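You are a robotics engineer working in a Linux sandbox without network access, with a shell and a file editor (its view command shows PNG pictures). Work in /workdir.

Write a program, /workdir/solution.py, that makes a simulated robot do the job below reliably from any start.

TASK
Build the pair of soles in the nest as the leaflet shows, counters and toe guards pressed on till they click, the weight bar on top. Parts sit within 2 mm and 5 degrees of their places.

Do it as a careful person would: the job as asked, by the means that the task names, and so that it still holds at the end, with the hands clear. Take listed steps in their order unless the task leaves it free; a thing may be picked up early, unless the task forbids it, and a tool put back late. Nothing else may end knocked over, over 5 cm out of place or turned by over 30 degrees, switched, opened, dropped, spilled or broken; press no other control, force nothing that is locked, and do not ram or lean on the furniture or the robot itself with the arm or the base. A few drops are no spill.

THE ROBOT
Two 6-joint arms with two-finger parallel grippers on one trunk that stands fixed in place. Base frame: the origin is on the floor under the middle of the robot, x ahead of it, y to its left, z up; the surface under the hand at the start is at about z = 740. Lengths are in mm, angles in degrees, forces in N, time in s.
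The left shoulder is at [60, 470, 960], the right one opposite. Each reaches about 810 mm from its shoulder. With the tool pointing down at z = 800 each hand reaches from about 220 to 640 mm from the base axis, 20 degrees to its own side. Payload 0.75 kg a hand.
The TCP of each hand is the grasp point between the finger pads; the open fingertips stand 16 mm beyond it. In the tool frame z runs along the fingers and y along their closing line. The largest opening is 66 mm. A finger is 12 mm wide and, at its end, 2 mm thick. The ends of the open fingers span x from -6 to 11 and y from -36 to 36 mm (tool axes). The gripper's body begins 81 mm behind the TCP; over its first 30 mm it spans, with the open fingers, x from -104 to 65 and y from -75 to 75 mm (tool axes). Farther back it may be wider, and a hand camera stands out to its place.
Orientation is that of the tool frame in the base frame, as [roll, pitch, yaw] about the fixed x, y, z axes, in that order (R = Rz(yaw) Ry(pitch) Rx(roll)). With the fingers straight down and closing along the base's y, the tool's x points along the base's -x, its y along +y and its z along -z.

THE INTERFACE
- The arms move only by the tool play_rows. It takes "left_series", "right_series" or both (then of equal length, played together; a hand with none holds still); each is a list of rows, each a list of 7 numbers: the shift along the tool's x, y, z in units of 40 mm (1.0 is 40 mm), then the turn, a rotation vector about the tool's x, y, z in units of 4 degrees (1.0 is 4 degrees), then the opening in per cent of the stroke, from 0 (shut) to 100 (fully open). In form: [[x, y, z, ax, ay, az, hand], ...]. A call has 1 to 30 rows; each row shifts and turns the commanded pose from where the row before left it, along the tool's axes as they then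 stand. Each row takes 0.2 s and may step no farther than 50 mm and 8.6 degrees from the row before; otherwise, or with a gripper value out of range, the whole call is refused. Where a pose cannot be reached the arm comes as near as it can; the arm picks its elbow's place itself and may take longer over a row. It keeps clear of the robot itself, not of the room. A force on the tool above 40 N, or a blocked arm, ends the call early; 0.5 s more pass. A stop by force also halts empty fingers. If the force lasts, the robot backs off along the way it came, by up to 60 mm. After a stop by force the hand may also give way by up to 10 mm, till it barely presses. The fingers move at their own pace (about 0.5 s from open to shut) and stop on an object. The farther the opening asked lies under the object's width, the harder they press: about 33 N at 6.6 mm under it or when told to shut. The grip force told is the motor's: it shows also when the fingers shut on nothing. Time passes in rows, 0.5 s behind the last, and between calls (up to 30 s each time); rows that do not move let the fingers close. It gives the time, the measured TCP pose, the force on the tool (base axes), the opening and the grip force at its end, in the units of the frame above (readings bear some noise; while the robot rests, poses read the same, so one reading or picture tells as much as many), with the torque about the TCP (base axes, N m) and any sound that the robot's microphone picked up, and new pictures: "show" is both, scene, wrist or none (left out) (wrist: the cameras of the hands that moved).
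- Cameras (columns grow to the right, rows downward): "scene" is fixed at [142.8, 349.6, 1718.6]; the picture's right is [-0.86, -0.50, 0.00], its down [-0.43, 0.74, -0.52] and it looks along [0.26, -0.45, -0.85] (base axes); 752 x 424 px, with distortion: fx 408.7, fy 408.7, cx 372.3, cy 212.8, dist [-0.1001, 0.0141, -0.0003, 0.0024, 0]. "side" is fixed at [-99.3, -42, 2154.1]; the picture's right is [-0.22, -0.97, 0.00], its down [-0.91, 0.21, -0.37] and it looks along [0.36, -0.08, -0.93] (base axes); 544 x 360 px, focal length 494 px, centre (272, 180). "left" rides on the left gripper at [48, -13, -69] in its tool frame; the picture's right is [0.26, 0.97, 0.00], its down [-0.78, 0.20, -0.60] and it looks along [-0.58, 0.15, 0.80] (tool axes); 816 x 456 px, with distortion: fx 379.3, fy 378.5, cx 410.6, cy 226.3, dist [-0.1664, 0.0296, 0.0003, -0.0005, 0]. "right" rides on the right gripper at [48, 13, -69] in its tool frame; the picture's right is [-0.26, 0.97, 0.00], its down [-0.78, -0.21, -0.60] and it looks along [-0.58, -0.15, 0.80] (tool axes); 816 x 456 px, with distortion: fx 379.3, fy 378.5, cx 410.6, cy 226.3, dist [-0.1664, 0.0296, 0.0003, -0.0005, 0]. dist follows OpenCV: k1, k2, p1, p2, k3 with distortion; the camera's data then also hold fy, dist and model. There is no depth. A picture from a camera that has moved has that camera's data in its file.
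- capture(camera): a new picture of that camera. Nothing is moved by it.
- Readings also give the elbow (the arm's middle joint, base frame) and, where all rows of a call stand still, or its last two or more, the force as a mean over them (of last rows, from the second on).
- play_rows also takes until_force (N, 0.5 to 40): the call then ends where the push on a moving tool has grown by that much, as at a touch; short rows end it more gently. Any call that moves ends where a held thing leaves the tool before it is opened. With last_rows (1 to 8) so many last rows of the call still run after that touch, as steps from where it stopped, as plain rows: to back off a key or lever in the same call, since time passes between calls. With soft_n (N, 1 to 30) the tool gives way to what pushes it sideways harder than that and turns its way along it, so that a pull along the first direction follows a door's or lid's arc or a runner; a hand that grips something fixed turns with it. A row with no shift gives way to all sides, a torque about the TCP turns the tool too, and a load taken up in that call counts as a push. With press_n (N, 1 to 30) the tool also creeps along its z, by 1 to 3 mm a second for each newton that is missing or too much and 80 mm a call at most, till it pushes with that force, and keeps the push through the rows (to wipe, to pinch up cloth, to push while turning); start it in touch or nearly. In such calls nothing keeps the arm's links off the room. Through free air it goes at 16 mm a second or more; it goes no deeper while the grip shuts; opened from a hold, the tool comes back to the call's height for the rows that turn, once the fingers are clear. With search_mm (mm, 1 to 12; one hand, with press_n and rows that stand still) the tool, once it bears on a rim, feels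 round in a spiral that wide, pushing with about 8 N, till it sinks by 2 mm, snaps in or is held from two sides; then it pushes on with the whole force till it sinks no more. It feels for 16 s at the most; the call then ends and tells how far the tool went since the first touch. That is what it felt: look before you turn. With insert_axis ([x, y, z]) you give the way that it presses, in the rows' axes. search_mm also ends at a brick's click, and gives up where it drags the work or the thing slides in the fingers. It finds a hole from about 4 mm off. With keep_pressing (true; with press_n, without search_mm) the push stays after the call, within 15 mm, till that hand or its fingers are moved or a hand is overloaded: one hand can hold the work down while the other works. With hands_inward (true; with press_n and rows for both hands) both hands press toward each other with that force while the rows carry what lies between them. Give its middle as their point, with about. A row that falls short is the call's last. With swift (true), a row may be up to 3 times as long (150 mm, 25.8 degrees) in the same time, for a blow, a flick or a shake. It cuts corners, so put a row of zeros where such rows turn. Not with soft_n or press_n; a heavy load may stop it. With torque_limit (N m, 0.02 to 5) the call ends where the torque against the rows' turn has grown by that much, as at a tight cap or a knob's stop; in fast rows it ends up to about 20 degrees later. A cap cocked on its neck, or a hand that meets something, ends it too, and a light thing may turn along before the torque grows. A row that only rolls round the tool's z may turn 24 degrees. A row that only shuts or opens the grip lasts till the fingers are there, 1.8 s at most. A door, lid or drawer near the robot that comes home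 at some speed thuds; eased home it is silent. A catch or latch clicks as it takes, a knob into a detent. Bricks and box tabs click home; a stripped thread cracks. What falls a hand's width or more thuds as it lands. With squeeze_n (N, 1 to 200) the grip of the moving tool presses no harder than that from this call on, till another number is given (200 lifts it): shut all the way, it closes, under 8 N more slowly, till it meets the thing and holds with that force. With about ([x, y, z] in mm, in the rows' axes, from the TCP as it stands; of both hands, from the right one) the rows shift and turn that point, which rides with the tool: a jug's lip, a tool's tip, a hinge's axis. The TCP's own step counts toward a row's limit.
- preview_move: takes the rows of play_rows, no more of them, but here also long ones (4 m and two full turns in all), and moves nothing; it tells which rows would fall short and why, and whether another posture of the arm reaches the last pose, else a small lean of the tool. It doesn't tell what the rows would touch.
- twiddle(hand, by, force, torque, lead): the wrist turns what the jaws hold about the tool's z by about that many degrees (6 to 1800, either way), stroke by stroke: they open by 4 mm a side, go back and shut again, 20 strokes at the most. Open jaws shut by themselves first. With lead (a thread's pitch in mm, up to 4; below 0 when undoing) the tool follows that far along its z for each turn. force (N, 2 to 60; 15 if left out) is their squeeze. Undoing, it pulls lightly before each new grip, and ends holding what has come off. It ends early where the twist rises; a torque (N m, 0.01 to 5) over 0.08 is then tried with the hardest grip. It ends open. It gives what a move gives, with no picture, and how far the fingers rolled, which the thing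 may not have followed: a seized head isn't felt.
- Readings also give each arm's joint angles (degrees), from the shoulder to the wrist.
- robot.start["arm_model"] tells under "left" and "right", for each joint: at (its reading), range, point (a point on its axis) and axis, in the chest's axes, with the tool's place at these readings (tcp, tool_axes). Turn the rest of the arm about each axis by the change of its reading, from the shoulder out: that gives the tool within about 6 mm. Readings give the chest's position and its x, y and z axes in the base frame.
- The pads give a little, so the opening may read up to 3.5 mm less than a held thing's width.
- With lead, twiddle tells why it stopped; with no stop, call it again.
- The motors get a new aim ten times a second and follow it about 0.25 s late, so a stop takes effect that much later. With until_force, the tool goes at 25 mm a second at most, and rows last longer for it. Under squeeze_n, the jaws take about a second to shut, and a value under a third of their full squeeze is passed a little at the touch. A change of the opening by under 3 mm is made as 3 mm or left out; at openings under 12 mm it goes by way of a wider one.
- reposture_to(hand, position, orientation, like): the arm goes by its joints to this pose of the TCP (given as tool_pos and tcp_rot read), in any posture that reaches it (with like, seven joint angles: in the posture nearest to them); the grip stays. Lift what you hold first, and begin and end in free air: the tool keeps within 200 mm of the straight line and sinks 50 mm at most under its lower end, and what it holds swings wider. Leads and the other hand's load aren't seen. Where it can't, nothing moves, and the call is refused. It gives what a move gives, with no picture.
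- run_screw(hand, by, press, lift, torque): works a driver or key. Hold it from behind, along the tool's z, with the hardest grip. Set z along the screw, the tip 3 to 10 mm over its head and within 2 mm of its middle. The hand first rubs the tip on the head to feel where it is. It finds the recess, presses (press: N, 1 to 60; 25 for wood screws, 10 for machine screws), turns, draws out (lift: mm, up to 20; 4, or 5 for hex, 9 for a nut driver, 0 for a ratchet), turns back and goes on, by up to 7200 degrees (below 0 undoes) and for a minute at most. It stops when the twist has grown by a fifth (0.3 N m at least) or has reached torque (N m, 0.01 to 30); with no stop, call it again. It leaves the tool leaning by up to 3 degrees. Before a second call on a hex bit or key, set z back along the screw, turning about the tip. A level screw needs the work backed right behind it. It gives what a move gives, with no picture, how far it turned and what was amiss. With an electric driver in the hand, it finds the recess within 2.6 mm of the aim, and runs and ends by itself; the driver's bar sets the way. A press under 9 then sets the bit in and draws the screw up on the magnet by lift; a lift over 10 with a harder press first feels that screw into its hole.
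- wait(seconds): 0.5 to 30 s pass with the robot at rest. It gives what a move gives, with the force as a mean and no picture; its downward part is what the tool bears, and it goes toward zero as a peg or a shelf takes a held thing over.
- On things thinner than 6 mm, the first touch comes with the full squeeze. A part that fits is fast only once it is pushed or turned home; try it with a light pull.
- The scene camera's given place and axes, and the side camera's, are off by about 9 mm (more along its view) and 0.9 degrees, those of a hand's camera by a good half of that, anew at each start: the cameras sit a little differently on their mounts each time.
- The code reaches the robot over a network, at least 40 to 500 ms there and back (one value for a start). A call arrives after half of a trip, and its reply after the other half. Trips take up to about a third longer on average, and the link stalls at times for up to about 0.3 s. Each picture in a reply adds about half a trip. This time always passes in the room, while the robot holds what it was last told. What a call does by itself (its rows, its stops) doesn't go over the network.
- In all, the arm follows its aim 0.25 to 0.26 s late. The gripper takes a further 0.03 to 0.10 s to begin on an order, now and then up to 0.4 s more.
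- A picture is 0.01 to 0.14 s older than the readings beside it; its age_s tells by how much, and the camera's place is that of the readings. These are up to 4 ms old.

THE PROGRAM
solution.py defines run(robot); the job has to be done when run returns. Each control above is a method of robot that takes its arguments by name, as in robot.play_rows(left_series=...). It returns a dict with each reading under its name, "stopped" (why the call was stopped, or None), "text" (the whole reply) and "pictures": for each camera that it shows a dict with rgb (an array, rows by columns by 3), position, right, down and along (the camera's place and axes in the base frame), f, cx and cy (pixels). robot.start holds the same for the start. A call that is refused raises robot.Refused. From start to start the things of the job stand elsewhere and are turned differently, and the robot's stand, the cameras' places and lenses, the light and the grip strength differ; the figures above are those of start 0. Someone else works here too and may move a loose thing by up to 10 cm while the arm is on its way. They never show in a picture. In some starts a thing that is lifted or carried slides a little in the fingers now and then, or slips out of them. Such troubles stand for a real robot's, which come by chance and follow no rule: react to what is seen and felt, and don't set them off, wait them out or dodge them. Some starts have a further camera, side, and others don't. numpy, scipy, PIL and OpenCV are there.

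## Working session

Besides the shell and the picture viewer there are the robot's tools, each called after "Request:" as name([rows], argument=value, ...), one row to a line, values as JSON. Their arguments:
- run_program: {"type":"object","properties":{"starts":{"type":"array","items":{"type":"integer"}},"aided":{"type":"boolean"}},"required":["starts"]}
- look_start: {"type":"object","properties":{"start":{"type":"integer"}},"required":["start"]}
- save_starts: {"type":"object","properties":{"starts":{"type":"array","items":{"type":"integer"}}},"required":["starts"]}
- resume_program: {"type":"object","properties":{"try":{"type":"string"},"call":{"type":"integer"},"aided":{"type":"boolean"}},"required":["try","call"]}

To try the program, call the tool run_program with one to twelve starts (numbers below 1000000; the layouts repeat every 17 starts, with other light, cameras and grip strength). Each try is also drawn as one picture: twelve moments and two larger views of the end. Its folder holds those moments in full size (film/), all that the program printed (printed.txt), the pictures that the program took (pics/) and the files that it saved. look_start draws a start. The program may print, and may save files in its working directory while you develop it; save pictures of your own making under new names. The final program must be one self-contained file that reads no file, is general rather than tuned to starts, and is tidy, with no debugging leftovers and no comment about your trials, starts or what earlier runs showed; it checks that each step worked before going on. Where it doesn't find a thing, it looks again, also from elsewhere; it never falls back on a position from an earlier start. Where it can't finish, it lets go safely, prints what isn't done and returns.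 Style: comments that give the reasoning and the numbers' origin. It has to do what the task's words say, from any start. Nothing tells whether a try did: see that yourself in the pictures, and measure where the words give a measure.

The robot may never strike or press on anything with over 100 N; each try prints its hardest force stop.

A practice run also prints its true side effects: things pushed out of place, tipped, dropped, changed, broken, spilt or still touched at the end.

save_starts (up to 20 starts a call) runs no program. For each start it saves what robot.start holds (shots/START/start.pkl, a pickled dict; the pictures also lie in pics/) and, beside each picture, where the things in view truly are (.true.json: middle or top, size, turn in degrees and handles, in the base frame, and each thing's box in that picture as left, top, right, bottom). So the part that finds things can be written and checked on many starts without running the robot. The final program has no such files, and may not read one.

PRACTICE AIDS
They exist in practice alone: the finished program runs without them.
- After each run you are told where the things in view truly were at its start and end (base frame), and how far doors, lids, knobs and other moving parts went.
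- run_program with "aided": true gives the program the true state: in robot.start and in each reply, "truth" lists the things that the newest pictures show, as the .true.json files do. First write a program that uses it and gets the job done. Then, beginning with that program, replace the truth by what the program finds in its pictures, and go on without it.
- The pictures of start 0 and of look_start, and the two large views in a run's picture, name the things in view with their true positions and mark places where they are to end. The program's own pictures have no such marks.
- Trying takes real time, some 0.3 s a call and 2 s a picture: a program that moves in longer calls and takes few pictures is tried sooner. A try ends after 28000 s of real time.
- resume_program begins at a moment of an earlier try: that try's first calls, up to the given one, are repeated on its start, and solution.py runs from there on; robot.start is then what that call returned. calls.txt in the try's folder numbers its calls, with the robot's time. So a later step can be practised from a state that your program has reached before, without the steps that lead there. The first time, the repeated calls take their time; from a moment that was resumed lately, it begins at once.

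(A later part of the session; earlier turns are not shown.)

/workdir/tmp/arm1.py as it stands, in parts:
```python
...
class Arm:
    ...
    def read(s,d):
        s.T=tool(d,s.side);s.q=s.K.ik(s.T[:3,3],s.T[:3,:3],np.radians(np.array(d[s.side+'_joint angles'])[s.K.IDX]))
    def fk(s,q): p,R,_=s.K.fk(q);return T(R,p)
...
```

Request:
run_program(starts=[12,7,6])

```text
start 12: the program ran to its end; ended at 218 s after 122 calls; force stops 0; side effects: none; picture: runs/005_start12/film.png
truly, at the start (base frame, mm): left outsole middle [335.0, 266.0, 745.0], turned -87.0 degrees; left midsole middle [359.0, 368.0, 747.0], turned -92.0 degrees; heel cushion middle [681.0, 433.0, 744.0], turned 143.0 degrees; ball pad middle [568.0, 473.0, 744.0], turned 94.0 degrees; side pad middle [507.0, 378.0, 744.0], turned -159.0 degrees; shank middle [614.0, 309.0, 742.0], turned -71.0 degrees; left insole middle [316.0, 492.0, 752.0], turned -85.0 degrees; right outsole middle [343.0, -170.0, 745.0], turned -90.0 degrees; right midsole middle [355.0, -284.0, 747.0], turned -93.0 degrees; heel cushion middle [593.0, -110.0, 744.0], turned 133.0 degrees; ball pad middle [500.0, -334.0, 744.0], turned -16.0 degrees; side pad middle [477.0, -151.0, 744.0], turned 48.0 degrees; shank middle [350.0, -111.0, 742.0], turned -133.0 degrees; right insole middle [368.0, -379.0, 752.0], turned -90.0 degrees; weight bar middle [520.0, 45.0, 746.0], turned -90.0 degrees; left heel counter middle [519.0, 247.0, 757.0], turned -157.0 degrees
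truly, at the end (base frame, mm): left outsole middle [335.0, 266.0, 745.0], turned -87.0 degrees; left midsole middle [359.0, 368.0, 747.0], turned -92.0 degrees; heel cushion middle [681.0, 433.0, 744.0], turned 143.0 degrees; ball pad middle [568.0, 473.0, 744.0], turned 94.0 degrees; side pad middle [507.0, 378.0, 744.0], turned -159.0 degrees; shank middle [614.0, 309.0, 742.0], turned -71.0 degrees; left insole middle [316.0, 492.0, 752.0], turned -85.0 degrees; right outsole middle [343.0, -170.0, 745.0], turned -90.0 degrees; right midsole middle [355.0, -284.0, 747.0], turned -93.0 degrees; heel cushion middle [593.0, -110.0, 744.0], turned 133.0 degrees; ball pad middle [500.0, -334.0, 744.0], turned -16.0 degrees; side pad middle [477.0, -151.0, 744.0], turned 48.0 degrees; shank middle [350.0, -111.0, 742.0], turned -133.0 degrees; right insole middle [368.0, -379.0, 752.0], turned -90.0 degrees; weight bar middle [520.0, 45.0, 746.0], turned -90.0 degrees; left heel counter middle [519.0, 247.0, 757.0], turned -157.0 degrees
real 344.77550411224365

start 7: the program ran to its end; ended at 230 s after 121 calls; force stops 0; side effects: none; picture: runs/005_start7/film.png
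truly, at the start (base frame, mm): left outsole middle [370.0, 170.0, 745.0], turned -92.0 degrees; left midsole middle [343.0, 265.0, 747.0], turned -90.0 degrees; heel cushion middle [526.0, 444.0, 744.0], turned -168.0 degrees; ball pad middle [582.0, 76.0, 744.0], turned 92.0 degrees; side pad middle [244.0, 459.0, 744.0], turned -6.0 degrees; shank middle [488.0, 337.0, 742.0], turned -51.0 degrees; left insole middle [333.0, 352.0, 752.0], turned -88.0 degrees; right outsole middle [322.0, -267.0, 745.0], turned -88.0 degrees; right midsole middle [416.0, -385.0, 747.0], turned -91.0 degrees; heel cushion middle [606.0, -473.0, 744.0], turned 21.0 degrees; ball pad middle [542.0, -499.0, 744.0], turned 108.0 degrees; side pad middle [576.0, -326.0, 744.0], turned -128.0 degrees; shank middle [291.0, -276.0, 746.0], turned -111.0 degrees; right insole middle [343.0, -473.0, 752.0], turned -90.0 degrees; weight bar middle [520.0, -55.0, 746.0], turned -90.0 degrees; left heel counter middle [562.0, 203.0, 757.0], turned 168.0 degrees
truly, at the end (base frame, mm): left outsole middle [370.0, 170.0, 745.0], turned -92.0 degrees; left midsole middle [343.0, 265.0, 747.0], turned -90.0 degrees; heel cushion middle [526.0, 444.0, 744.0], turned -168.0 degrees; ball pad middle [582.0, 76.0, 744.0], turned 92.0 degrees; side pad middle [244.0, 459.0, 744.0], turned -6.0 degrees; shank middle [488.0, 337.0, 742.0], turned -51.0 degrees; left insole middle [333.0, 352.0, 752.0], turned -88.0 degrees; right outsole middle [322.0, -267.0, 745.0], turned -88.0 degrees; right midsole middle [416.0, -385.0, 747.0], turned -91.0 degrees; heel cushion middle [606.0, -473.0, 744.0], turned 21.0 degrees; ball pad middle [542.0, -499.0, 744.0], turned 108.0 degrees; side pad middle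 [576.0, -326.0, 744.0], turned -128.0 degrees; shank middle [291.0, -276.0, 746.0], turned -111.0 degrees; right insole middle [343.0, -473.0, 752.0], turned -90.0 degrees; weight bar middle [520.0, -55.0, 746.0], turned -90.0 degrees; left heel counter middle [562.0, 203.0, 757.0], turned 168.0 degrees
real 355.62565898895264

start 6: the program ran to its end; ended at 235 s after 117 calls; force stops 0; side effects: none; picture: runs/005_start6/film.png
truly, at the start (base frame, mm): left outsole middle [287.0, 205.0, 745.0], turned -85.0 degrees; left midsole middle [272.0, 322.0, 747.0], turned -91.0 degrees; heel cushion middle [609.0, 251.0, 744.0], turned -177.0 degrees; ball pad middle [457.0, 335.0, 744.0], turned 133.0 degrees; side pad middle [676.0, 324.0, 744.0], turned -150.0 degrees; shank middle [512.0, 523.0, 742.0], turned 149.0 degrees; left insole middle [308.0, 442.0, 752.0], turned -101.0 degrees; right outsole middle [313.0, -217.0, 745.0], turned -91.0 degrees; right midsole middle [288.0, -313.0, 747.0], turned -87.0 degrees; heel cushion middle [498.0, -185.0, 744.0], turned 151.0 degrees; ball pad middle [426.0, -336.0, 744.0], turned -119.0 degrees; side pad middle [494.0, -438.0, 744.0], turned 113.0 degrees; shank middle [411.0, -46.0, 753.0], turned 126.0 degrees; right insole middle [328.0, -417.0, 752.0], turned -96.0 degrees; weight bar middle [470.0, -5.0, 746.0], turned -90.0 degrees; left heel counter middle [507.0, 203.0, 757.0], turned 140.0 degrees
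truly, at the end (base frame, mm): left outsole middle [287.0, 205.0, 745.0], turned -85.0 degrees; left midsole middle [272.0, 322.0, 747.0], turned -91.0 degrees; heel cushion middle [609.0, 251.0, 744.0], turned -177.0 degrees; ball pad middle [457.0, 335.0, 744.0], turned 133.0 degrees; side pad middle [676.0, 324.0, 744.0], turned -150.0 degrees; shank middle [512.0, 523.0, 742.0], turned 149.0 degrees; left insole middle [308.0, 442.0, 752.0], turned -101.0 degrees; right outsole middle [313.0, -217.0, 745.0], turned -91.0 degrees; right midsole middle [288.0, -313.0, 747.0], turned -87.0 degrees; heel cushion middle [498.0, -185.0, 744.0], turned 151.0 degrees; ball pad middle [426.0, -336.0, 744.0], turned -119.0 degrees; side pad middle [494.0, -438.0, 744.0], turned 113.0 degrees; shank middle [411.0, -46.0, 753.0], turned 126.0 degrees; right insole middle [328.0, -417.0, 752.0], turned -96.0 degrees; weight bar middle [470.0, -5.0, 746.0], turned -90.0 degrees; left heel counter middle [507.0, 203.0, 757.0], turned 140.0 degrees
real 339.06475353240967
```

```bash
cd /workdir; cat runs/005*/out.txt; cat > tmp/v.py <<'E'
exec(open('/workdir/tmp/arm1.py').read())
np.set_printoptions(precision=2,floatmode='fixed',sign=' ')
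for n in (12,7,6):
    st,log=pickle.load(open(f'runs/005_start{n}/log.pkl','rb'));K=Kin(st,'right')
    G={}
    for i,l in enumerate(log):
        if l['tag'] in('fine','down'):
            relax=not np.allclose(l['Q'][-1],l['Q'][-2]) if len(l['Q'])>1 and l['tag']=='down' else (relax if l['tag']=='fine' else False)
            e=K.fk(l['q'])[0]-K.fk(l['want'])[0];key=(l['tag'],np.allclose(l['Q'][-1],l['want']+l['c']),len(l['Q']) if l['tag']=='fine' else 0)
            G.setdefault(key,[]).append(np.r_[e,np.degrees(l['q']-l['want'])])
            if n==12 and 62<i<90: print(key,'dq',np.degrees(l['want']-l['q0']),'err',np.degrees(l['q']-l['want']),e.round(1))
    for k,v in G.items(): print(n,k,len(v),np.sqrt((np.array(v)**2).mean(0)))
E
python3 tmp/v.py | sed 's/0\.00/0/g; s/  */ /g'
```

```text
('fine', False, 2) dq [-0.07 -0.15 0.34 -0.21 -0.46 0.47] err [ 0.02 -0.19 -0.08 -0.36 -0.40 0.31] [ 2.50 0.50 1.20]
('fine', False, 2) dq [ 0.01 0.17 0.09 0.36 0.40 -0.41] err [-0.03 0.36 0.04 0.01 0.28 0.11] [-1.80 -1.00 -1.80]
('fine', False, 2) dq [ 0.16 -0.26 -0.29 -0.01 -0.12 0.12] err [-0.10 -0.42 -0.14 -0.08 0.02 0.12] [ 2.00 0.30 2.40]
('fine', False, 2) dq [-0.10 0.31 -0.02 0.08 0.25 -0.24] err [ 0.04 0.27 -0.10 0.07 -0.08 0.07] [ 0.20 0.50 -0.90]
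('down', True, 0) dq [ 0.41 7.48 2.71 0.24 -9.83 0.26] err [ 0.15 -0.03 0.07 0.28 0.32 -0.16] [-2.00 0.50 -0.10]
('fine', True, 2) dq [-0.26 0.44 -0.20 -0.28 -0.60 0.15] err [ 0.21 -0.15 -0.06 -0.14 0.03 0.23] [ 0.30 0.90 0.90]
('fine', True, 2) dq [-0.16 0.39 0.07 0.14 -0.28 0.07] err [ 0.19 -0.05 -0.04 0.21 0.14 -0.11] [-0.70 1.20 0.40]
('fine', True, 2) dq [-0.32 -0 0.03 -0.21 -0.07 -0.58] err [ 0.19 -0.01 0.01 -0.07 -0.10 -0.13] [-0.10 0.80 -0]
('fine', True, 2) dq [ 0.06 -0.49 0.25 0.07 0.33 0.69] err [ 0.15 0.28 -0.13 -0.07 -0.02 -0.08] [ 0.10 0.70 -0.90]
('fine', True, 2) dq [ 0.12 -0.40 0.21 0.07 0.06 -0.01] err [-0.13 -0.04 -0.03 0.14 0.03 -0.07] [ 0.30 -0.20 0.30]
('fine', True, 2) dq [-0.17 -0.10 0.28 -0.14 -0.13 0.17] err [ 0.06 -0.02 -0.02 -0.21 -0.01 -0.01] [ 0.30 -0.10 0.20]
('fine', True, 2) dq [-0.11 0.51 -0.08 0.21 -0.39 0.19] err [ 0 -0.42 0.08 -0.08 0.03 0.20] [ 0.30 -0 1.70]
('down', True, 0) dq [ -0 7.34 2.98 -0.11 -10.27 -0.03] err [ 0.01 0.04 0.34 0.14 -0.42 -0.60] [-1.20 -0.20 -1.30]
('fine', True, 3) dq [ 0.04 0.29 -0.57 -0.14 0.32 0.65] err [-0.12 0.13 -0.17 0.21 0.31 0.22] [-0.10 -0.10 -0]
('fine', True, 3) dq [ 0.17 -0.21 -0.03 -0.21 -0.03 -0.24] err [ 0 -0.23 -0.18 0 -0.03 -0.02] [ 1.80 0.90 1.70]
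('fine', True, 3) dq [-0.05 -0.03 0.17 0 0.30 0.72] err [-0.19 0.05 -0.03 -0.07 0.11 -0.11] [ 0.20 -1.10 -0.20]
('fine', True, 3) dq [ 0.21 0.23 0.14 0.07 -0.51 -0.64] err [ 0.18 0.20 0.12 0 -0.10 0.38] [-1.30 0.30 -1.30]
('fine', True, 3) dq [ 0.09 -0.21 -0.06 -0 0.05 -0.21] err [ 0.03 -0.18 -0.02 -0.21 -0.07 0.09] [ 0.90 0.10 0.90]
('fine', True, 3) dq [-0.08 0.59 -0.24 0.21 -0.08 0.51] err [-0.01 -0.03 -0 -0.14 0.08 -0.16] [ 0 -0.40 0.20]
('fine', True, 3) dq [-0.21 0.44 -0.33 0.14 -0.15 -0.56] err [-0.09 0.06 0.10 -0.14 -0.11 0.26] [-0.10 -0.90 -0.60]
('down', False, 0) dq [-0.04 2.94 3.64 -0.02 -6.87 0.06] err [ 0.02 -0.07 0.22 -0.17 -0.28 0.39] [ 0.20 -0.30 -0.40]
('fine', False, 1) dq [ 0.07 0.19 -0.45 0.17 0.39 -0.30] err [ 0.05 -0.07 0.18 -0 -0.11 -0.34] [-0.70 -0 -0.20]
('fine', False, 1) dq [ 0.06 0.15 -0.07 0 -0.08 0.26] err [-0 0.16 -0.27 -0.09 -0.09 -0.16] [ 1.20 0.90 -0.10]
12 ('down', False, 0) 4 [ 0.84 0.63 1.69 0.10 0.33 0.28 0.24 0.44 0.26]
12 ('fine', False, 1) 14 [ 0.85 0.65 1.45 0.15 0.26 0.17 0.24 0.16 0.28]
12 ('fine', False, 2) 14 [ 1.39 0.98 2.00 0.08 0.26 0.24 0.31 0.24 0.27]
12 ('down', True, 0) 4 [ 1.20 0.58 2.61 0.08 0.32 0.19 0.20 0.27 0.36]
12 ('fine', True, 2) 14 [ 1.02 0.81 1.76 0.14 0.24 0.16 0.14 0.15 0.16]
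12 ('fine', True, 3) 14 [ 0.89 1.04 2.54 0.11 0.28 0.18 0.18 0.20 0.19]
7 ('down', False, 0) 4 [ 1.83 2.11 3.73 0.19 0.22 0.55 0.14 0.30 0.31]
7 ('fine', False, 1) 14 [ 0.78 0.85 1.00 0.13 0.21 0.20 0.16 0.13 0.42]
7 ('fine', False, 2) 14 [ 0.93 0.90 1.80 0.10 0.14 0.26 0.19 0.31 0.43]
7 ('down', True, 0) 4 [ 1.60 1.44 6.22 0.17 0.81 0.31 0.19 0.20 0.23]
7 ('fine', True, 2) 14 [ 1.42 0.56 1.92 0.13 0.23 0.17 0.09 0.23 0.14]
7 ('fine', True, 3) 14 [ 0.75 0.94 1.61 0.08 0.24 0.21 0.23 0.18 0.25]
6 ('down', False, 0) 4 [ 0.55 1.24 2.40 0.13 0.35 0.16 0.22 0.40 0.26]
6 ('fine', False, 1) 14 [ 0.77 0.96 1.47 0.14 0.11 0.26 0.18 0.32 0.19]
6 ('fine', False, 2) 14 [ 0.60 1.18 1.51 0.18 0.26 0.22 0.22 0.25 0.20]
6 ('down', True, 0) 4 [ 1.17 1.82 4.24 0.34 0.43 0.33 0.36 0.29 0.53]
6 ('fine', True, 2) 14 [ 1.28 0.89 1.77 0.14 0.33 0.26 0.16 0.18 0.25]
6 ('fine', True, 3) 14 [ 0.84 0.96 0.67 0.07 0.18 0.29 0.20 0.25 0.24]
```

```bash
cd /workdir; cat > tmp/v.py <<'E'
exec(open('/workdir/tmp/arm1.py').read())
img=np.full((3*330,6*270,3),255,'u1')
for r,n in enumerate((12,7,6)):
    st,log=pickle.load(open(f'runs/005_start{n}/log.pkl','rb'))
    F_=[l for l in log if l['tag'] in('fine','down')]
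    for j in range(6):
        ox,oy=j*270+135,r*330+165;sc=70 if j==1 else 140
        cv2.line(img,(ox-130,oy),(ox+130,oy),(200,200,200));cv2.line(img,(ox,oy-160),(ox,oy+160),(200,200,200))
        for y in(-1,-.5,.5,1): cv2.line(img,(ox-5,oy+int(y*sc)),(ox+5,oy+int(y*sc)),(0,0,0))
        for i,l in enumerate(F_):
            relax=np.allclose(l['Q'][-1],l['want']+l['c']);end=l['Q'][-2 if relax else -1]
            x=np.clip(np.degrees(l['q']-l['q0'])[j],-.85,.85);y=np.degrees(end-l['q'])[j]
            cv2.circle(img,(int(ox+x*140),int(oy-y*sc)),3,(0,0,255) if i<len(F_)/2 else (255,0,0),1 if relax else -1)
cv2.imwrite('tmp/a.png',img)
E
python3 tmp/v.py
```

```text
(no output)
```

View /workdir/tmp/a.png

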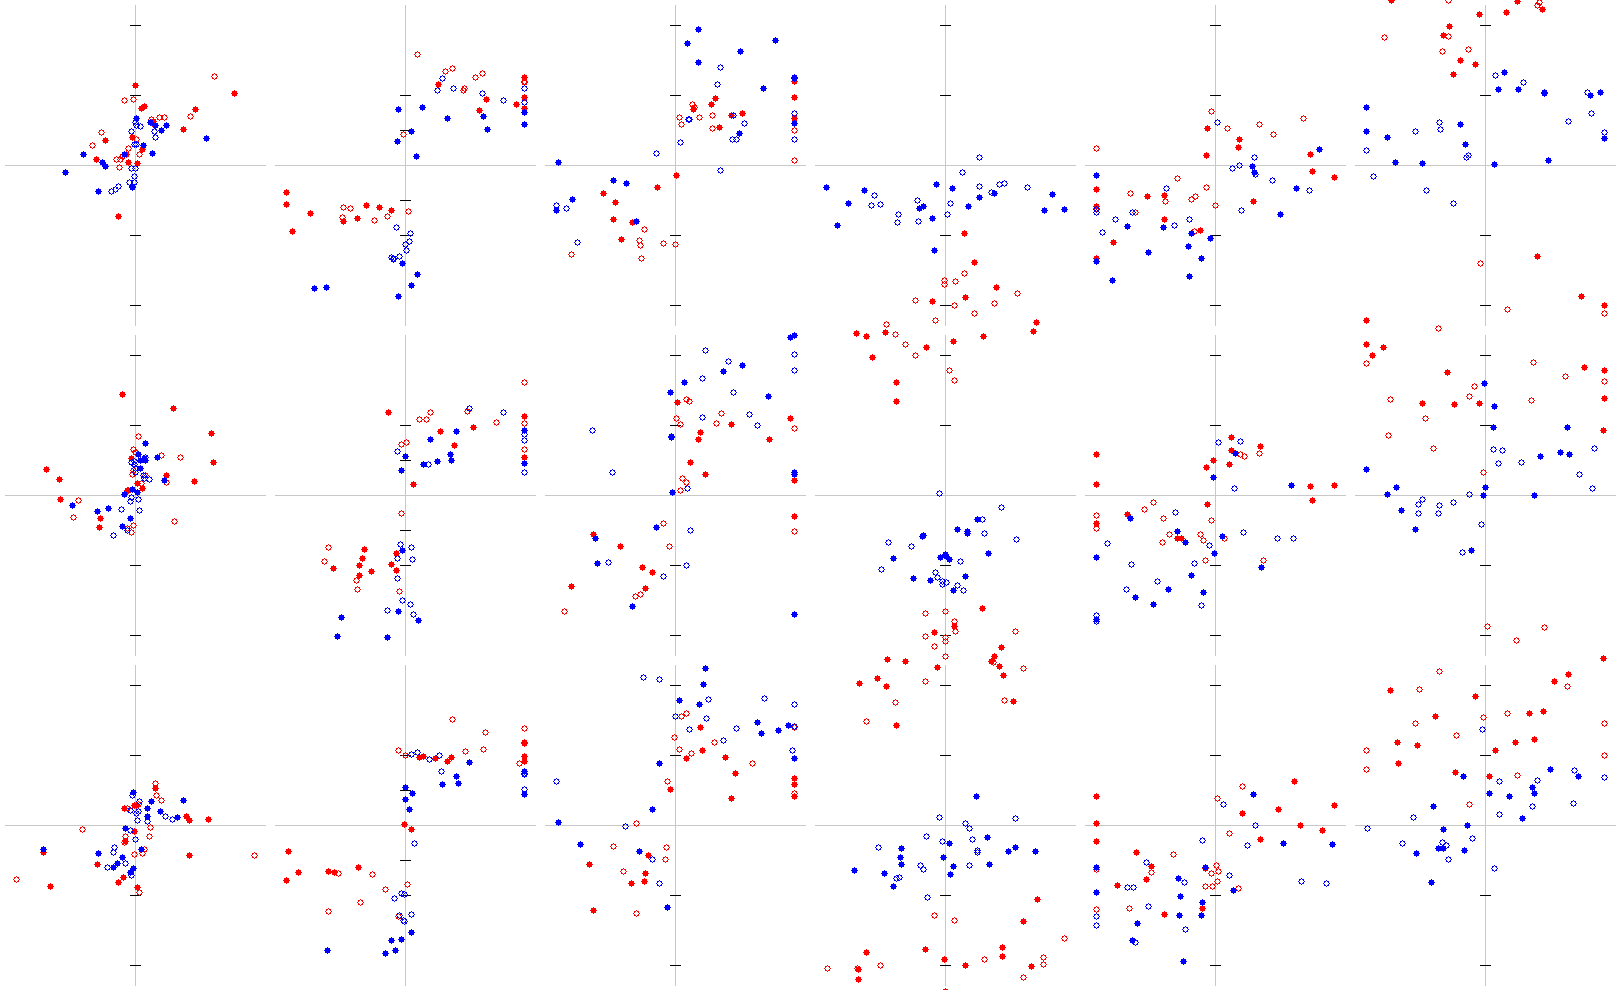

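```bash
cd /workdir; ls; ls runs; cat base.py; cat tmp/eng.py
```

```text
base.py
pics
runs
shots
solution.py
start0
tmp
002_start0
003_start1
003_start2
003_start3
003_start4
004_start0
005_start12
005_start6
005_start7
import numpy as np, cv2, pickle, time
from scipy.spatial.transform import Rotation as Rot
np.set_printoptions(precision=1,suppress=True,linewidth=200)
def rpy(a): return Rot.from_euler('xyz',a,degrees=True).as_matrix()
def down(yaw=0,tilt=0):
    # tilt>0: fingers lean forward (away from the camera side)
    return rpy([0,0,yaw])@rpy([0,-tilt,0])@np.diag([-1.,1,-1])
class Arm:
    def __init__(s,robot,side,log):
        s.r=robot;s.side=side;s.log=log
        s.read(robot.start); s.p=s.mp.copy(); s.R=s.mR.copy(); s.grip=100
    def read(s,d):
        s.d=d; s.mp=np.array(d[s.side+'_tool_pos'],float); s.mR=rpy(d[s.side+'_tcp_rot'])
        s.F=np.array(d[s.side+'_force']); s.w=d[s.side+'_width']
    def rows(s,p,R,step=30,rstep=7,grip=None,n=None):
        if grip is not None: s.grip=grip
        rv=Rot.from_matrix(s.R.T@R).as_rotvec(degrees=True)
        if n is None: n=max(1,int(np.ceil(max(np.linalg.norm(p-s.p)/step,np.linalg.norm(rv)/rstep))))
        dp=(p-s.p)/n; out=[]; Rc=s.R.copy()
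        for i in range(n):
            out.append([*map(float,Rc.T@dp/40),*map(float,rv/n/4),float(s.grip)])
            Rc=Rc@Rot.from_rotvec(rv/n,degrees=True).as_matrix()
        s.p=np.array(p,float);s.R=R
        return out
    def play(s,rows,tag='',**kw):
        for i in range(0,len(rows),30):
            d=s.r.play_rows(**{s.side+'_series':rows[i:i+30]},**kw); s.read(d)
        e=Rot.from_matrix(s.mR@s.R.T).as_rotvec(degrees=True)
        print(tag,s.side,'t',d['time_s'],'cmd',s.p,'err',s.mp-s.p,e,'F',s.F,'w',s.w,d['stopped'])
        s.log.append(dict(tag=tag,side=s.side,p=s.p.copy(),R=s.R.copy(),d=d))
        return d
    def go(s,p,R=None,tag='',step=30,grip=None,still=0,**kw):
        rows=s.rows(np.array(p,float),s.R if R is None else R,step=step,grip=grip)
        rows+=[[0,0,0,0,0,0,s.grip]]*still
        return s.play(rows,tag,**kw)
class Kin:
    IDX=[0,1,3,4,5,6]
    def __init__(s,start,side):
        m=start['arm_model'][side]
        s.q0=np.radians(np.array(m['at'])[s.IDX]); s.pt=np.array(m['point'])[s.IDX]+[0,0,960]
        s.ax=np.array(m['axis'])[s.IDX]; s.ax/=np.linalg.norm(s.ax,axis=1)[:,None]
        s.tcp=np.array(m['tcp'])+[0,0,960]; s.R0=Rot.from_matrix(np.array(m['tool_axes']).T).as_matrix()
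        s.lim=np.radians(np.array(m['range'])[s.IDX])
    def fk(s,q):
        R=np.eye(3);t=np.zeros(3);A=[];P=[]
        for a,p,d in zip(s.ax,s.pt,q-s.q0):
            A.append(R@a);P.append(R@p+t)
            r=cv2.Rodrigues(a*d)[0]; t=t+R@(p-r@p); R=R@r
        p=R@s.tcp+t;A=np.array(A);P=np.array(P)
        return p,R@s.R0,np.vstack([np.cross(A,p-P).T,A.T])
    def ik(s,p,R,q):
        q=q.copy()
        for i in range(30):
            a,b,J=s.fk(q); e=np.r_[p-a,cv2.Rodrigues(R@b.T)[0].ravel()]
            dq=np.linalg.solve(J,e); q+=dq*min(1,0.4/max(1e-9,abs(dq).max()))
            if abs(dq).max()<1e-6: break
        return q
def ray(p,uv):
    K=np.array([[p['f'],0,p['cx']],[0,p.get('fy',p['f']),p['cy']],[0,0,1]])
    n=cv2.undistortPointsIter(np.array(uv,float).reshape(-1,1,2),K,np.array(p.get('dist',np.zeros(5)),float),None,None,(3,50,1e-9)).reshape(-1,2)
    return np.c_[n,np.ones(len(n))]@np.array([p['right'],p['down'],p['along']])
def onplane(p,uv,z):
    r=ray(p,uv);return p['position']+r*((z-p['position'][2])/r[:,2])[:,None]
def aim(side,target,yaw,tilt,dist):
    R=down(yaw,tilt);s=1 if side=='right' else -1
    cam=np.array([48,13*s,-69.]);d=np.array([-0.40,-0.14*s,0.905])
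    return np.array(target,float)-R@(cam+d*dist),R
exec(open('/workdir/base.py').read())
from scipy.optimize import least_squares
from scipy.ndimage import gaussian_filter1d
F,FY,CX,CY=379.3,378.5,410.6,226.3;K1,K2,P1,P2=-0.1664,0.0296,0.0003,-0.0005
def proj(X):
    x=X[...,0]/X[...,2];y=X[...,1]/X[...,2];r=x*x+y*y;g=1+K1*r+K2*r*r
    return np.stack([F*(x*g+2*P1*x*y+P2*(r+2*x*x))+CX,FY*(y*g+P1*(r+2*y*y)+2*P2*x*y)+CY],-1)
def T(R=np.eye(3),t=(0,0,0)):
    M=np.eye(4);M[:3,:3]=R;M[:3,3]=t;return M
def ex(v): return T(cv2.Rodrigues(np.array(v[3:],float))[0],v[:3])
def lg(M): return np.r_[M[:3,3],cv2.Rodrigues(M[:3,:3].copy())[0].ravel()]
def inv(M): return T(M[:3,:3].T,-M[:3,:3].T@M[:3,3])
def ap(M,P): return P@M[:3,:3].T+M[:3,3]
def tool(d,side): return T(rpy(d[side+'_tcp_rot']),d[side+'_tool_pos'])
def campose(p): return T(Rot.from_matrix(np.array([p['right'],p['down'],p['along']]).T).as_matrix(),p['position'])
def prof(im,uv,n,L,step=1.):
    t=np.arange(-L,L+1e-6,step);xy=(uv[:,None]+n[:,None]*t[None,:,None]).astype('f4')
    return t,cv2.remap(im,xy[...,0],xy[...,1],cv2.INTER_LINEAR,borderMode=cv2.BORDER_REPLICATE)
def peak(t,s):
    k=np.clip(s.argmax(1),1,s.shape[1]-2);i=np.arange(len(s));a,b,c=s[i,k-1],s[i,k],s[i,k+1]
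    return t[k]+(t[1]-t[0])*np.clip(0.5*(a-c)/np.minimum(a-2*b+c,-1e-9),-1,1),b
def lm(par,groups,its=5,c=.7,fixed=()):
    """par: dict name->array; groups: list of (keys, fn(*arrays)->residual, robust)"""
    keys=[k for k in par if k not in fixed];off=dict(zip(keys,np.cumsum([0]+[len(par[k]) for k in keys])));N=sum(len(par[k]) for k in keys)
    for it in range(its):
        H=np.eye(N)*1e-6;g=np.zeros(N);allr=[]
        for ks,fn,rob in groups:
            a=[par[k] for k in ks];r=fn(*a)
            if not len(r): continue
            J=[];idx=[]
            for i,k in enumerate(ks):
                if k in fixed: continue
                for j in range(len(a[i])):
                    b=list(a);b[i]=a[i].copy();b[i][j]+=1e-5;J.append((fn(*b)-r)/1e-5);idx.append(off[k]+j)
            if rob: allr.append(r)
            if not idx: continue
            J=np.array(J).T;w=1/(1+(r/c)**2) if rob else np.ones(len(r))
            H[np.ix_(idx,idx)]+=J.T@(J*w[:,None]);g[idx]+=J.T@(w*r)
        d=-np.linalg.solve(H+1e-6*np.diag(np.diag(H)),g)
        for k in keys: par[k]=par[k]+d[off[k]:off[k]+len(par[k])]
    sd=np.sqrt(np.diag(np.linalg.inv(H)))
    return np.concatenate(allr),{k:sd[off[k]:off[k]+len(par[k])] for k in keys}
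def unproj(uv):
    n=cv2.undistortPointsIter(np.array(uv,float).reshape(-1,1,2),np.array([[F,0,CX],[0,FY,CY],[0,0,1]]),np.array([K1,K2,P1,P2]),None,None,(3,50,1e-9)).reshape(-1,2)
    return np.c_[n,np.ones(len(n))]
def back(M,uv,z):
    r=unproj(uv)@M[:3,:3].T;return M[:3,3]+r*((z-M[2,3])/r[:,2])[:,None]
def pl(x,y,z,yaw): return T(cv2.Rodrigues(np.array([0,0,yaw],float))[0],(x,y,z))
def ortho(im,M,x0,x1,y0,y1,z,res=1.):
    X,Y=np.meshgrid(np.arange(x1,x0,-res),np.arange(y1,y0,-res),indexing='ij');c=ap(inv(M),np.stack([X,Y,X*0+z],-1));u=proj(c).astype('f4');u[c[...,2]<5]=-9
    return cv2.remap(im,u[...,0],u[...,1],cv2.INTER_CUBIC)
def resample(P,n):
    Q=np.vstack([P,P[:1]]);s=np.r_[0,np.cumsum(np.linalg.norm(np.diff(Q,axis=0),axis=1))];t=np.linspace(0,s[-1],n,endpoint=False)
    return np.stack([np.interp(t,s,Q[:,j]) for j in range(P.shape[1])],1)
def normals(P):
    t=np.roll(P,-1,0)-np.roll(P,1,0);n=np.c_[t[:,1],-t[:,0]];return n/np.linalg.norm(n,axis=1)[:,None]
```

```bash
cd /workdir; cat tmp/load.py; cat tmp/arm1.py; cat tmp/tr.py; cat tmp/m.py; cat solution.py
```

```text
exec(open('/workdir/tmp/eng.py').read())
fm,FX,NOM=pickle.load(open('/workdir/tmp/fing2.pkl','rb'))
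def views(run,start):
    a=pickle.load(open(f'/workdir/runs/{run}/log.pkl','rb'));log=a[1] if isinstance(a,tuple) else a;out=[]
    for l in log:
        s=l['side']
        if s in l['d']['pictures']:
            HE=NOM[s]@ex(FX[2*start+(s=='right')]);d=l['d']
            out.append(dict(tag=l['tag'],side=s,im=d['pictures'][s]['rgb'],HE=HE,tool=tool(d,s),M=tool(d,s)@HE,w=d[s+'_width'],d=d))
    return out
def fingermask(v):
    m=np.zeros((456,816),'u1');w=v['w'];Mi=inv(v['HE'])
    for s in (-1,1):
        d=np.linspace(0,50,11)
        P=np.vstack([np.c_[x0+x1*d,s*(w/2+y0+y1*d),16-d] for x0,x1,y0,y1 in ((-1.2,-.362,-.1,.1),(8.6,.203,2.15,.527),(8.6,.203,-.1,.1),(-1.2,-.362,2.15,.527))])
        cv2.fillConvexPoly(m,cv2.convexHull(proj(ap(Mi,P)).astype('i4')),1)
    dark=(v['im'].max(2)<45).astype('u1');n,lab=cv2.connectedComponents(cv2.morphologyEx(dark,cv2.MORPH_OPEN,np.ones((7,7))));ids=np.unique(lab[m>0]);m|=(np.isin(lab,ids[ids>0])&(np.arange(456)[:,None]>170)).astype('u1')
    return cv2.dilate(m,np.ones((11,11)))
COL={'out':(.36,-.61),'ins':(-.55,0),'blue':(-.26,.58),'heel':(.65,-.95),'ball':(1.1,-.04),'side':(.16,-1.3)}
def edges(im,uv,n,L,kind):
    t,p=prof(im,uv,n,L+3,.5);g=(p[:,2:]-p[:,:-2]);lp=np.log(p+6)
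    if kind in COL:
        c=np.stack([lp[...,0]-lp[...,1],lp[...,2]-lp[...,1]],-1)-[-.04,.02];d=np.array(COL[kind])-[-.04,.02]
        m=np.clip(1.5-np.linalg.norm(c-d,axis=2)/np.linalg.norm(d)*1.8,0,1);gate=np.clip(m[:,:-12]-m[:,12:],0,1)
        ch=p-p.mean(2,keepdims=True);u=np.array([np.exp(d[0]),1,np.exp(d[1])]);u-=u.mean();u/=np.linalg.norm(u)
        s=np.linalg.norm(g,axis=2)[:,5:-5] if EDGE=='rgb' else np.maximum(-(g@u)[:,5:-5],0)*2
        gate=np.clip(gate*2-.5,0,1)
    else:
        s=np.maximum(g.mean(2)[:,5:-5]*(1 if kind=='dark' else -1),0)*1.7;gate=np.ones_like(s)
    t=t[6:-6];k=np.clip((np.sqrt(s)*gate*np.exp(-.3*(t/L)**2)).argmax(1),1,len(t)-2);i=np.arange(len(s))
    for _ in range(3): k=np.clip(k+(s[i,k+1]>s[i,k])-1*(s[i,k-1]>s[i,k]),1,len(t)-2)
    a,b,c=s[i,k-1],s[i,k],s[i,k+1]
    return t[k]+.5*np.clip(.5*(a-c)/np.minimum(a-2*b+c,-1e-9),-1,1),b*gate[i,k]
EDGE='chroma'
def imgeo(Mi,P,Tn,N):
    c=ap(Mi,P);uv=proj(c);t=proj(ap(Mi,P+Tn*.01))-uv;n=np.c_[t[:,1],-t[:,0]];n/=np.linalg.norm(n,axis=1)[:,None]
    o=proj(ap(Mi,P+N*.01))-uv;ok=(c[:,2]>20)&(uv[:,0]>5)&(uv[:,0]<810)&(uv[:,1]>5)&(uv[:,1]<450)
    return uv,n*np.sign((n*o).sum(1))[:,None],ok
exec(open('/workdir/tmp/eng.py').read())
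class Arm:
    def __init__(s,robot,side,log):
        s.r=robot;s.side=side;s.log=log;s.K=Kin(robot.start,side);s.read(robot.start);s.aim=s.q.copy();s.grip=100
        s.c=np.zeros(6);s.band=np.radians([.15,.95,.42,.18,.26,.18]);s.sg=np.zeros(6)
    def read(s,d):
        s.T=tool(d,s.side);s.q=s.K.ik(s.T[:3,3],s.T[:3,:3],np.radians(np.array(d[s.side+'_joint angles'])[s.K.IDX]))
    def fk(s,q): p,R,_=s.K.fk(q);return T(R,p)
    def ik(s,M):
        az=np.arctan2(M[1,3]-s.K.pt[0,1],M[0,3]-60)*s.K.ax[0,2];best=None
        for sp in (-2,0,2):
            try: q=s.K.ik(M[:3,3],M[:3,:3],np.r_[az,.3,1.6,0,1.1,sp])
            except Exception: continue
            q=(q+np.pi)%(2*np.pi)-np.pi
            if np.linalg.norm(s.fk(q)-M)<.01 and (q>s.K.lim[:,0]+.1).all() and (q<s.K.lim[:,1]-.1).all() and q[2]>.33 and q[4]>.3 and abs(q[3])<1.3: return q
    def play(s,Q,tag,want=None,**kw):
        rows=[];A=s.fk(s.aim);q0=s.q.copy();a0=s.aim.copy()
        for q in Q:
            B=s.fk(q);v=lg(inv(A)@B);rows.append([*map(float,v[:3]/40),*map(float,np.degrees(v[3:])/4),s.grip]);A=B
        for i in range(0,len(rows),30): d=s.r.play_rows(**{s.side+'_series':rows[i:i+30]},**(kw if i+30>=len(rows) else {}))
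        s.read(d);s.aim=Q[-1].copy()
        s.log.append(dict(tag=tag,side=s.side,Q=np.array(Q),a0=a0,q0=q0,q=s.q.copy(),want=want,d=d,c=s.c.copy()))
        if d['stopped']: print(tag,d['stopped'])
    def go(s,M,tag,hold=1,relax=False,**kw):
        q=s.ik(M)
        if q is None: return False
        dq=q-s.q;sg=np.sign(dq)*(abs(dq)>np.radians(.02));end=q+s.c+s.band*sg
        for n in range(1,200):
            Q=[s.aim+(end-s.aim)*k/n for k in range(n+1)];P=[s.fk(x) for x in Q];v=np.array([lg(inv(a)@b) for a,b in zip(P,P[1:])])
            if np.linalg.norm(v[:,:3],axis=1).max()<45 and np.linalg.norm(v[:,3:],axis=1).max()<.145: break
        q0=s.q.copy();s.play(Q[1:]+[end]*hold+([q+s.c] if relax else []),tag,q,**kw)
        e=end-s.q;moved=(s.q-q0)*sg>np.radians(.15)
        s.c=np.where(moved,e-s.band*sg,s.c);e=s.aim-s.q;s.c=np.clip(s.c,e-s.band,e+s.band)
        return True
import json,glob
def truth(i):
    out={}
    for f in sorted(glob.glob(f'/workdir/shots/{i}/pics/000_*.true.json')):
        for t in json.load(open(f))['things']:
            out[(t['name'],tuple(t['centre']))]=t
    return list(out.values())
import sys,cv2,numpy as np
# usage: m.py out cols scale rot files...
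out,cols,sc,rot=sys.argv[1],int(sys.argv[2]),float(sys.argv[3]),int(sys.argv[4])
ims=[cv2.imread(f) for f in sys.argv[5:]]
h,w=ims[0].shape[:2]
R=[]
for f,i in zip(sys.argv[5:],ims):
    if rot: i=i[::-1,::-1]
    i=cv2.resize(i,(int(w*sc),int(h*sc)),interpolation=cv2.INTER_CUBIC if sc>1 else cv2.INTER_AREA)
    cv2.putText(i,f.split('/')[-1][:-4],(5,15),0,0.5,(0,255,255),1)
    R.append(i)
while len(R)%cols: R.append(R[0]*0)
cv2.imwrite(out,np.vstack([np.hstack(R[i:i+cols]) for i in range(0,len(R),cols)]))
import sys,os,time
def run(robot):
    exec(open('/workdir/tmp/arm1.py').read(),globals())
    t0=time.time();sys.stdout=open('out.txt','w');log=[];rng=np.random.default_rng(1)
    n=int(os.getcwd().split('start')[-1])
    nest={12:(370,45),2:(365,-155),6:(320,-5),7:(370,-55)}[n]
    blue={12:[(519,247),(563,134),(563,38),(542,-220)],2:[(565,-330),(640,-350)],6:[(507,203),(575,-300),(520,-125)],7:[(562,203),(690,230),(590,-160),(490,-285)]}[n]
    L=Arm(robot,'left',log);R=Arm(robot,'right',log)
    for A,O,sg in ((L,R,1),(R,L,-1)):
        O.go(T(down(0),[350,-sg*450,1000]),'park')
        def view(tag,t,yaw,tilt,dist,show='wrist'):
            p,Q=aim(A.side,t,yaw,tilt,dist);return p[2]>812 and A.go(T(Q,p),tag,show=show)
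        for dy,yaw,tilt,dist in ((50,0,-15,330),(50,60*sg,0,230),(50,0,10,200),(0,-60*sg,15,200),(50,-120*sg,0,230),(50,-170*sg,-10,230),(220,-100*sg,0,200),(220,0,-10,260),(320,70*sg,0,220),(420,0,-10,260),(420,-90*sg,10,200)):
            view('nest',[nest[0],nest[1]+sg*dy,750],yaw,tilt,dist)
        A.go(T(down(0),[450,nest[1]+sg*350,920]),'up')
        for b in blue:
            if (b[1]-30)*sg>0:
                az=np.degrees(np.arctan2(b[1]-sg*470,b[0]-60))
                for dyaw in (-110,-50,0,50,110):
                    for tilt in (0,10,20,30):
                        Q=rpy([0,0,az])@rpy([0,-tilt,0])@rpy([0,0,dyaw])@np.diag([-1.,1,-1]);s=-sg
                        p=np.array([*b,752])-Q@(np.array([48,13*s,-69.])+np.array([-0.36,-0.14*s,0.92])*175)
                        front=(p+Q@[-104,0,-81])
                        if front[0]<nest[0]+250 or abs(front[1]-nest[1]+50)>290:
                            if A.go(T(Q,p),'blue',show='wrist'): break
                A.go(T(down(0),[450,nest[1]+sg*350,920]),'up')
    for c in ([300,-350,800],[400,-80,800]):
        c=np.array(c,float);R.go(T(down(0),c+[0,0,90]),'up')
        for relax in (False,True):
            for k in range(2):
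                R.go(T(down(0),c+[0,0,70]),'up');p=c+[0,0,25];R.go(T(down(0),p),'down',relax=relax)
                for j in range(7):
                    p=p+rng.normal(0,1.2,3);R.go(T(down(rng.normal(0,.3)),p),'fine',relax=relax,hold=k)
    pickle.dump((robot.start,log),open('log.pkl','wb'))
    sys.stdout=sys.__stdout__
    print('real',time.time()-t0)
```

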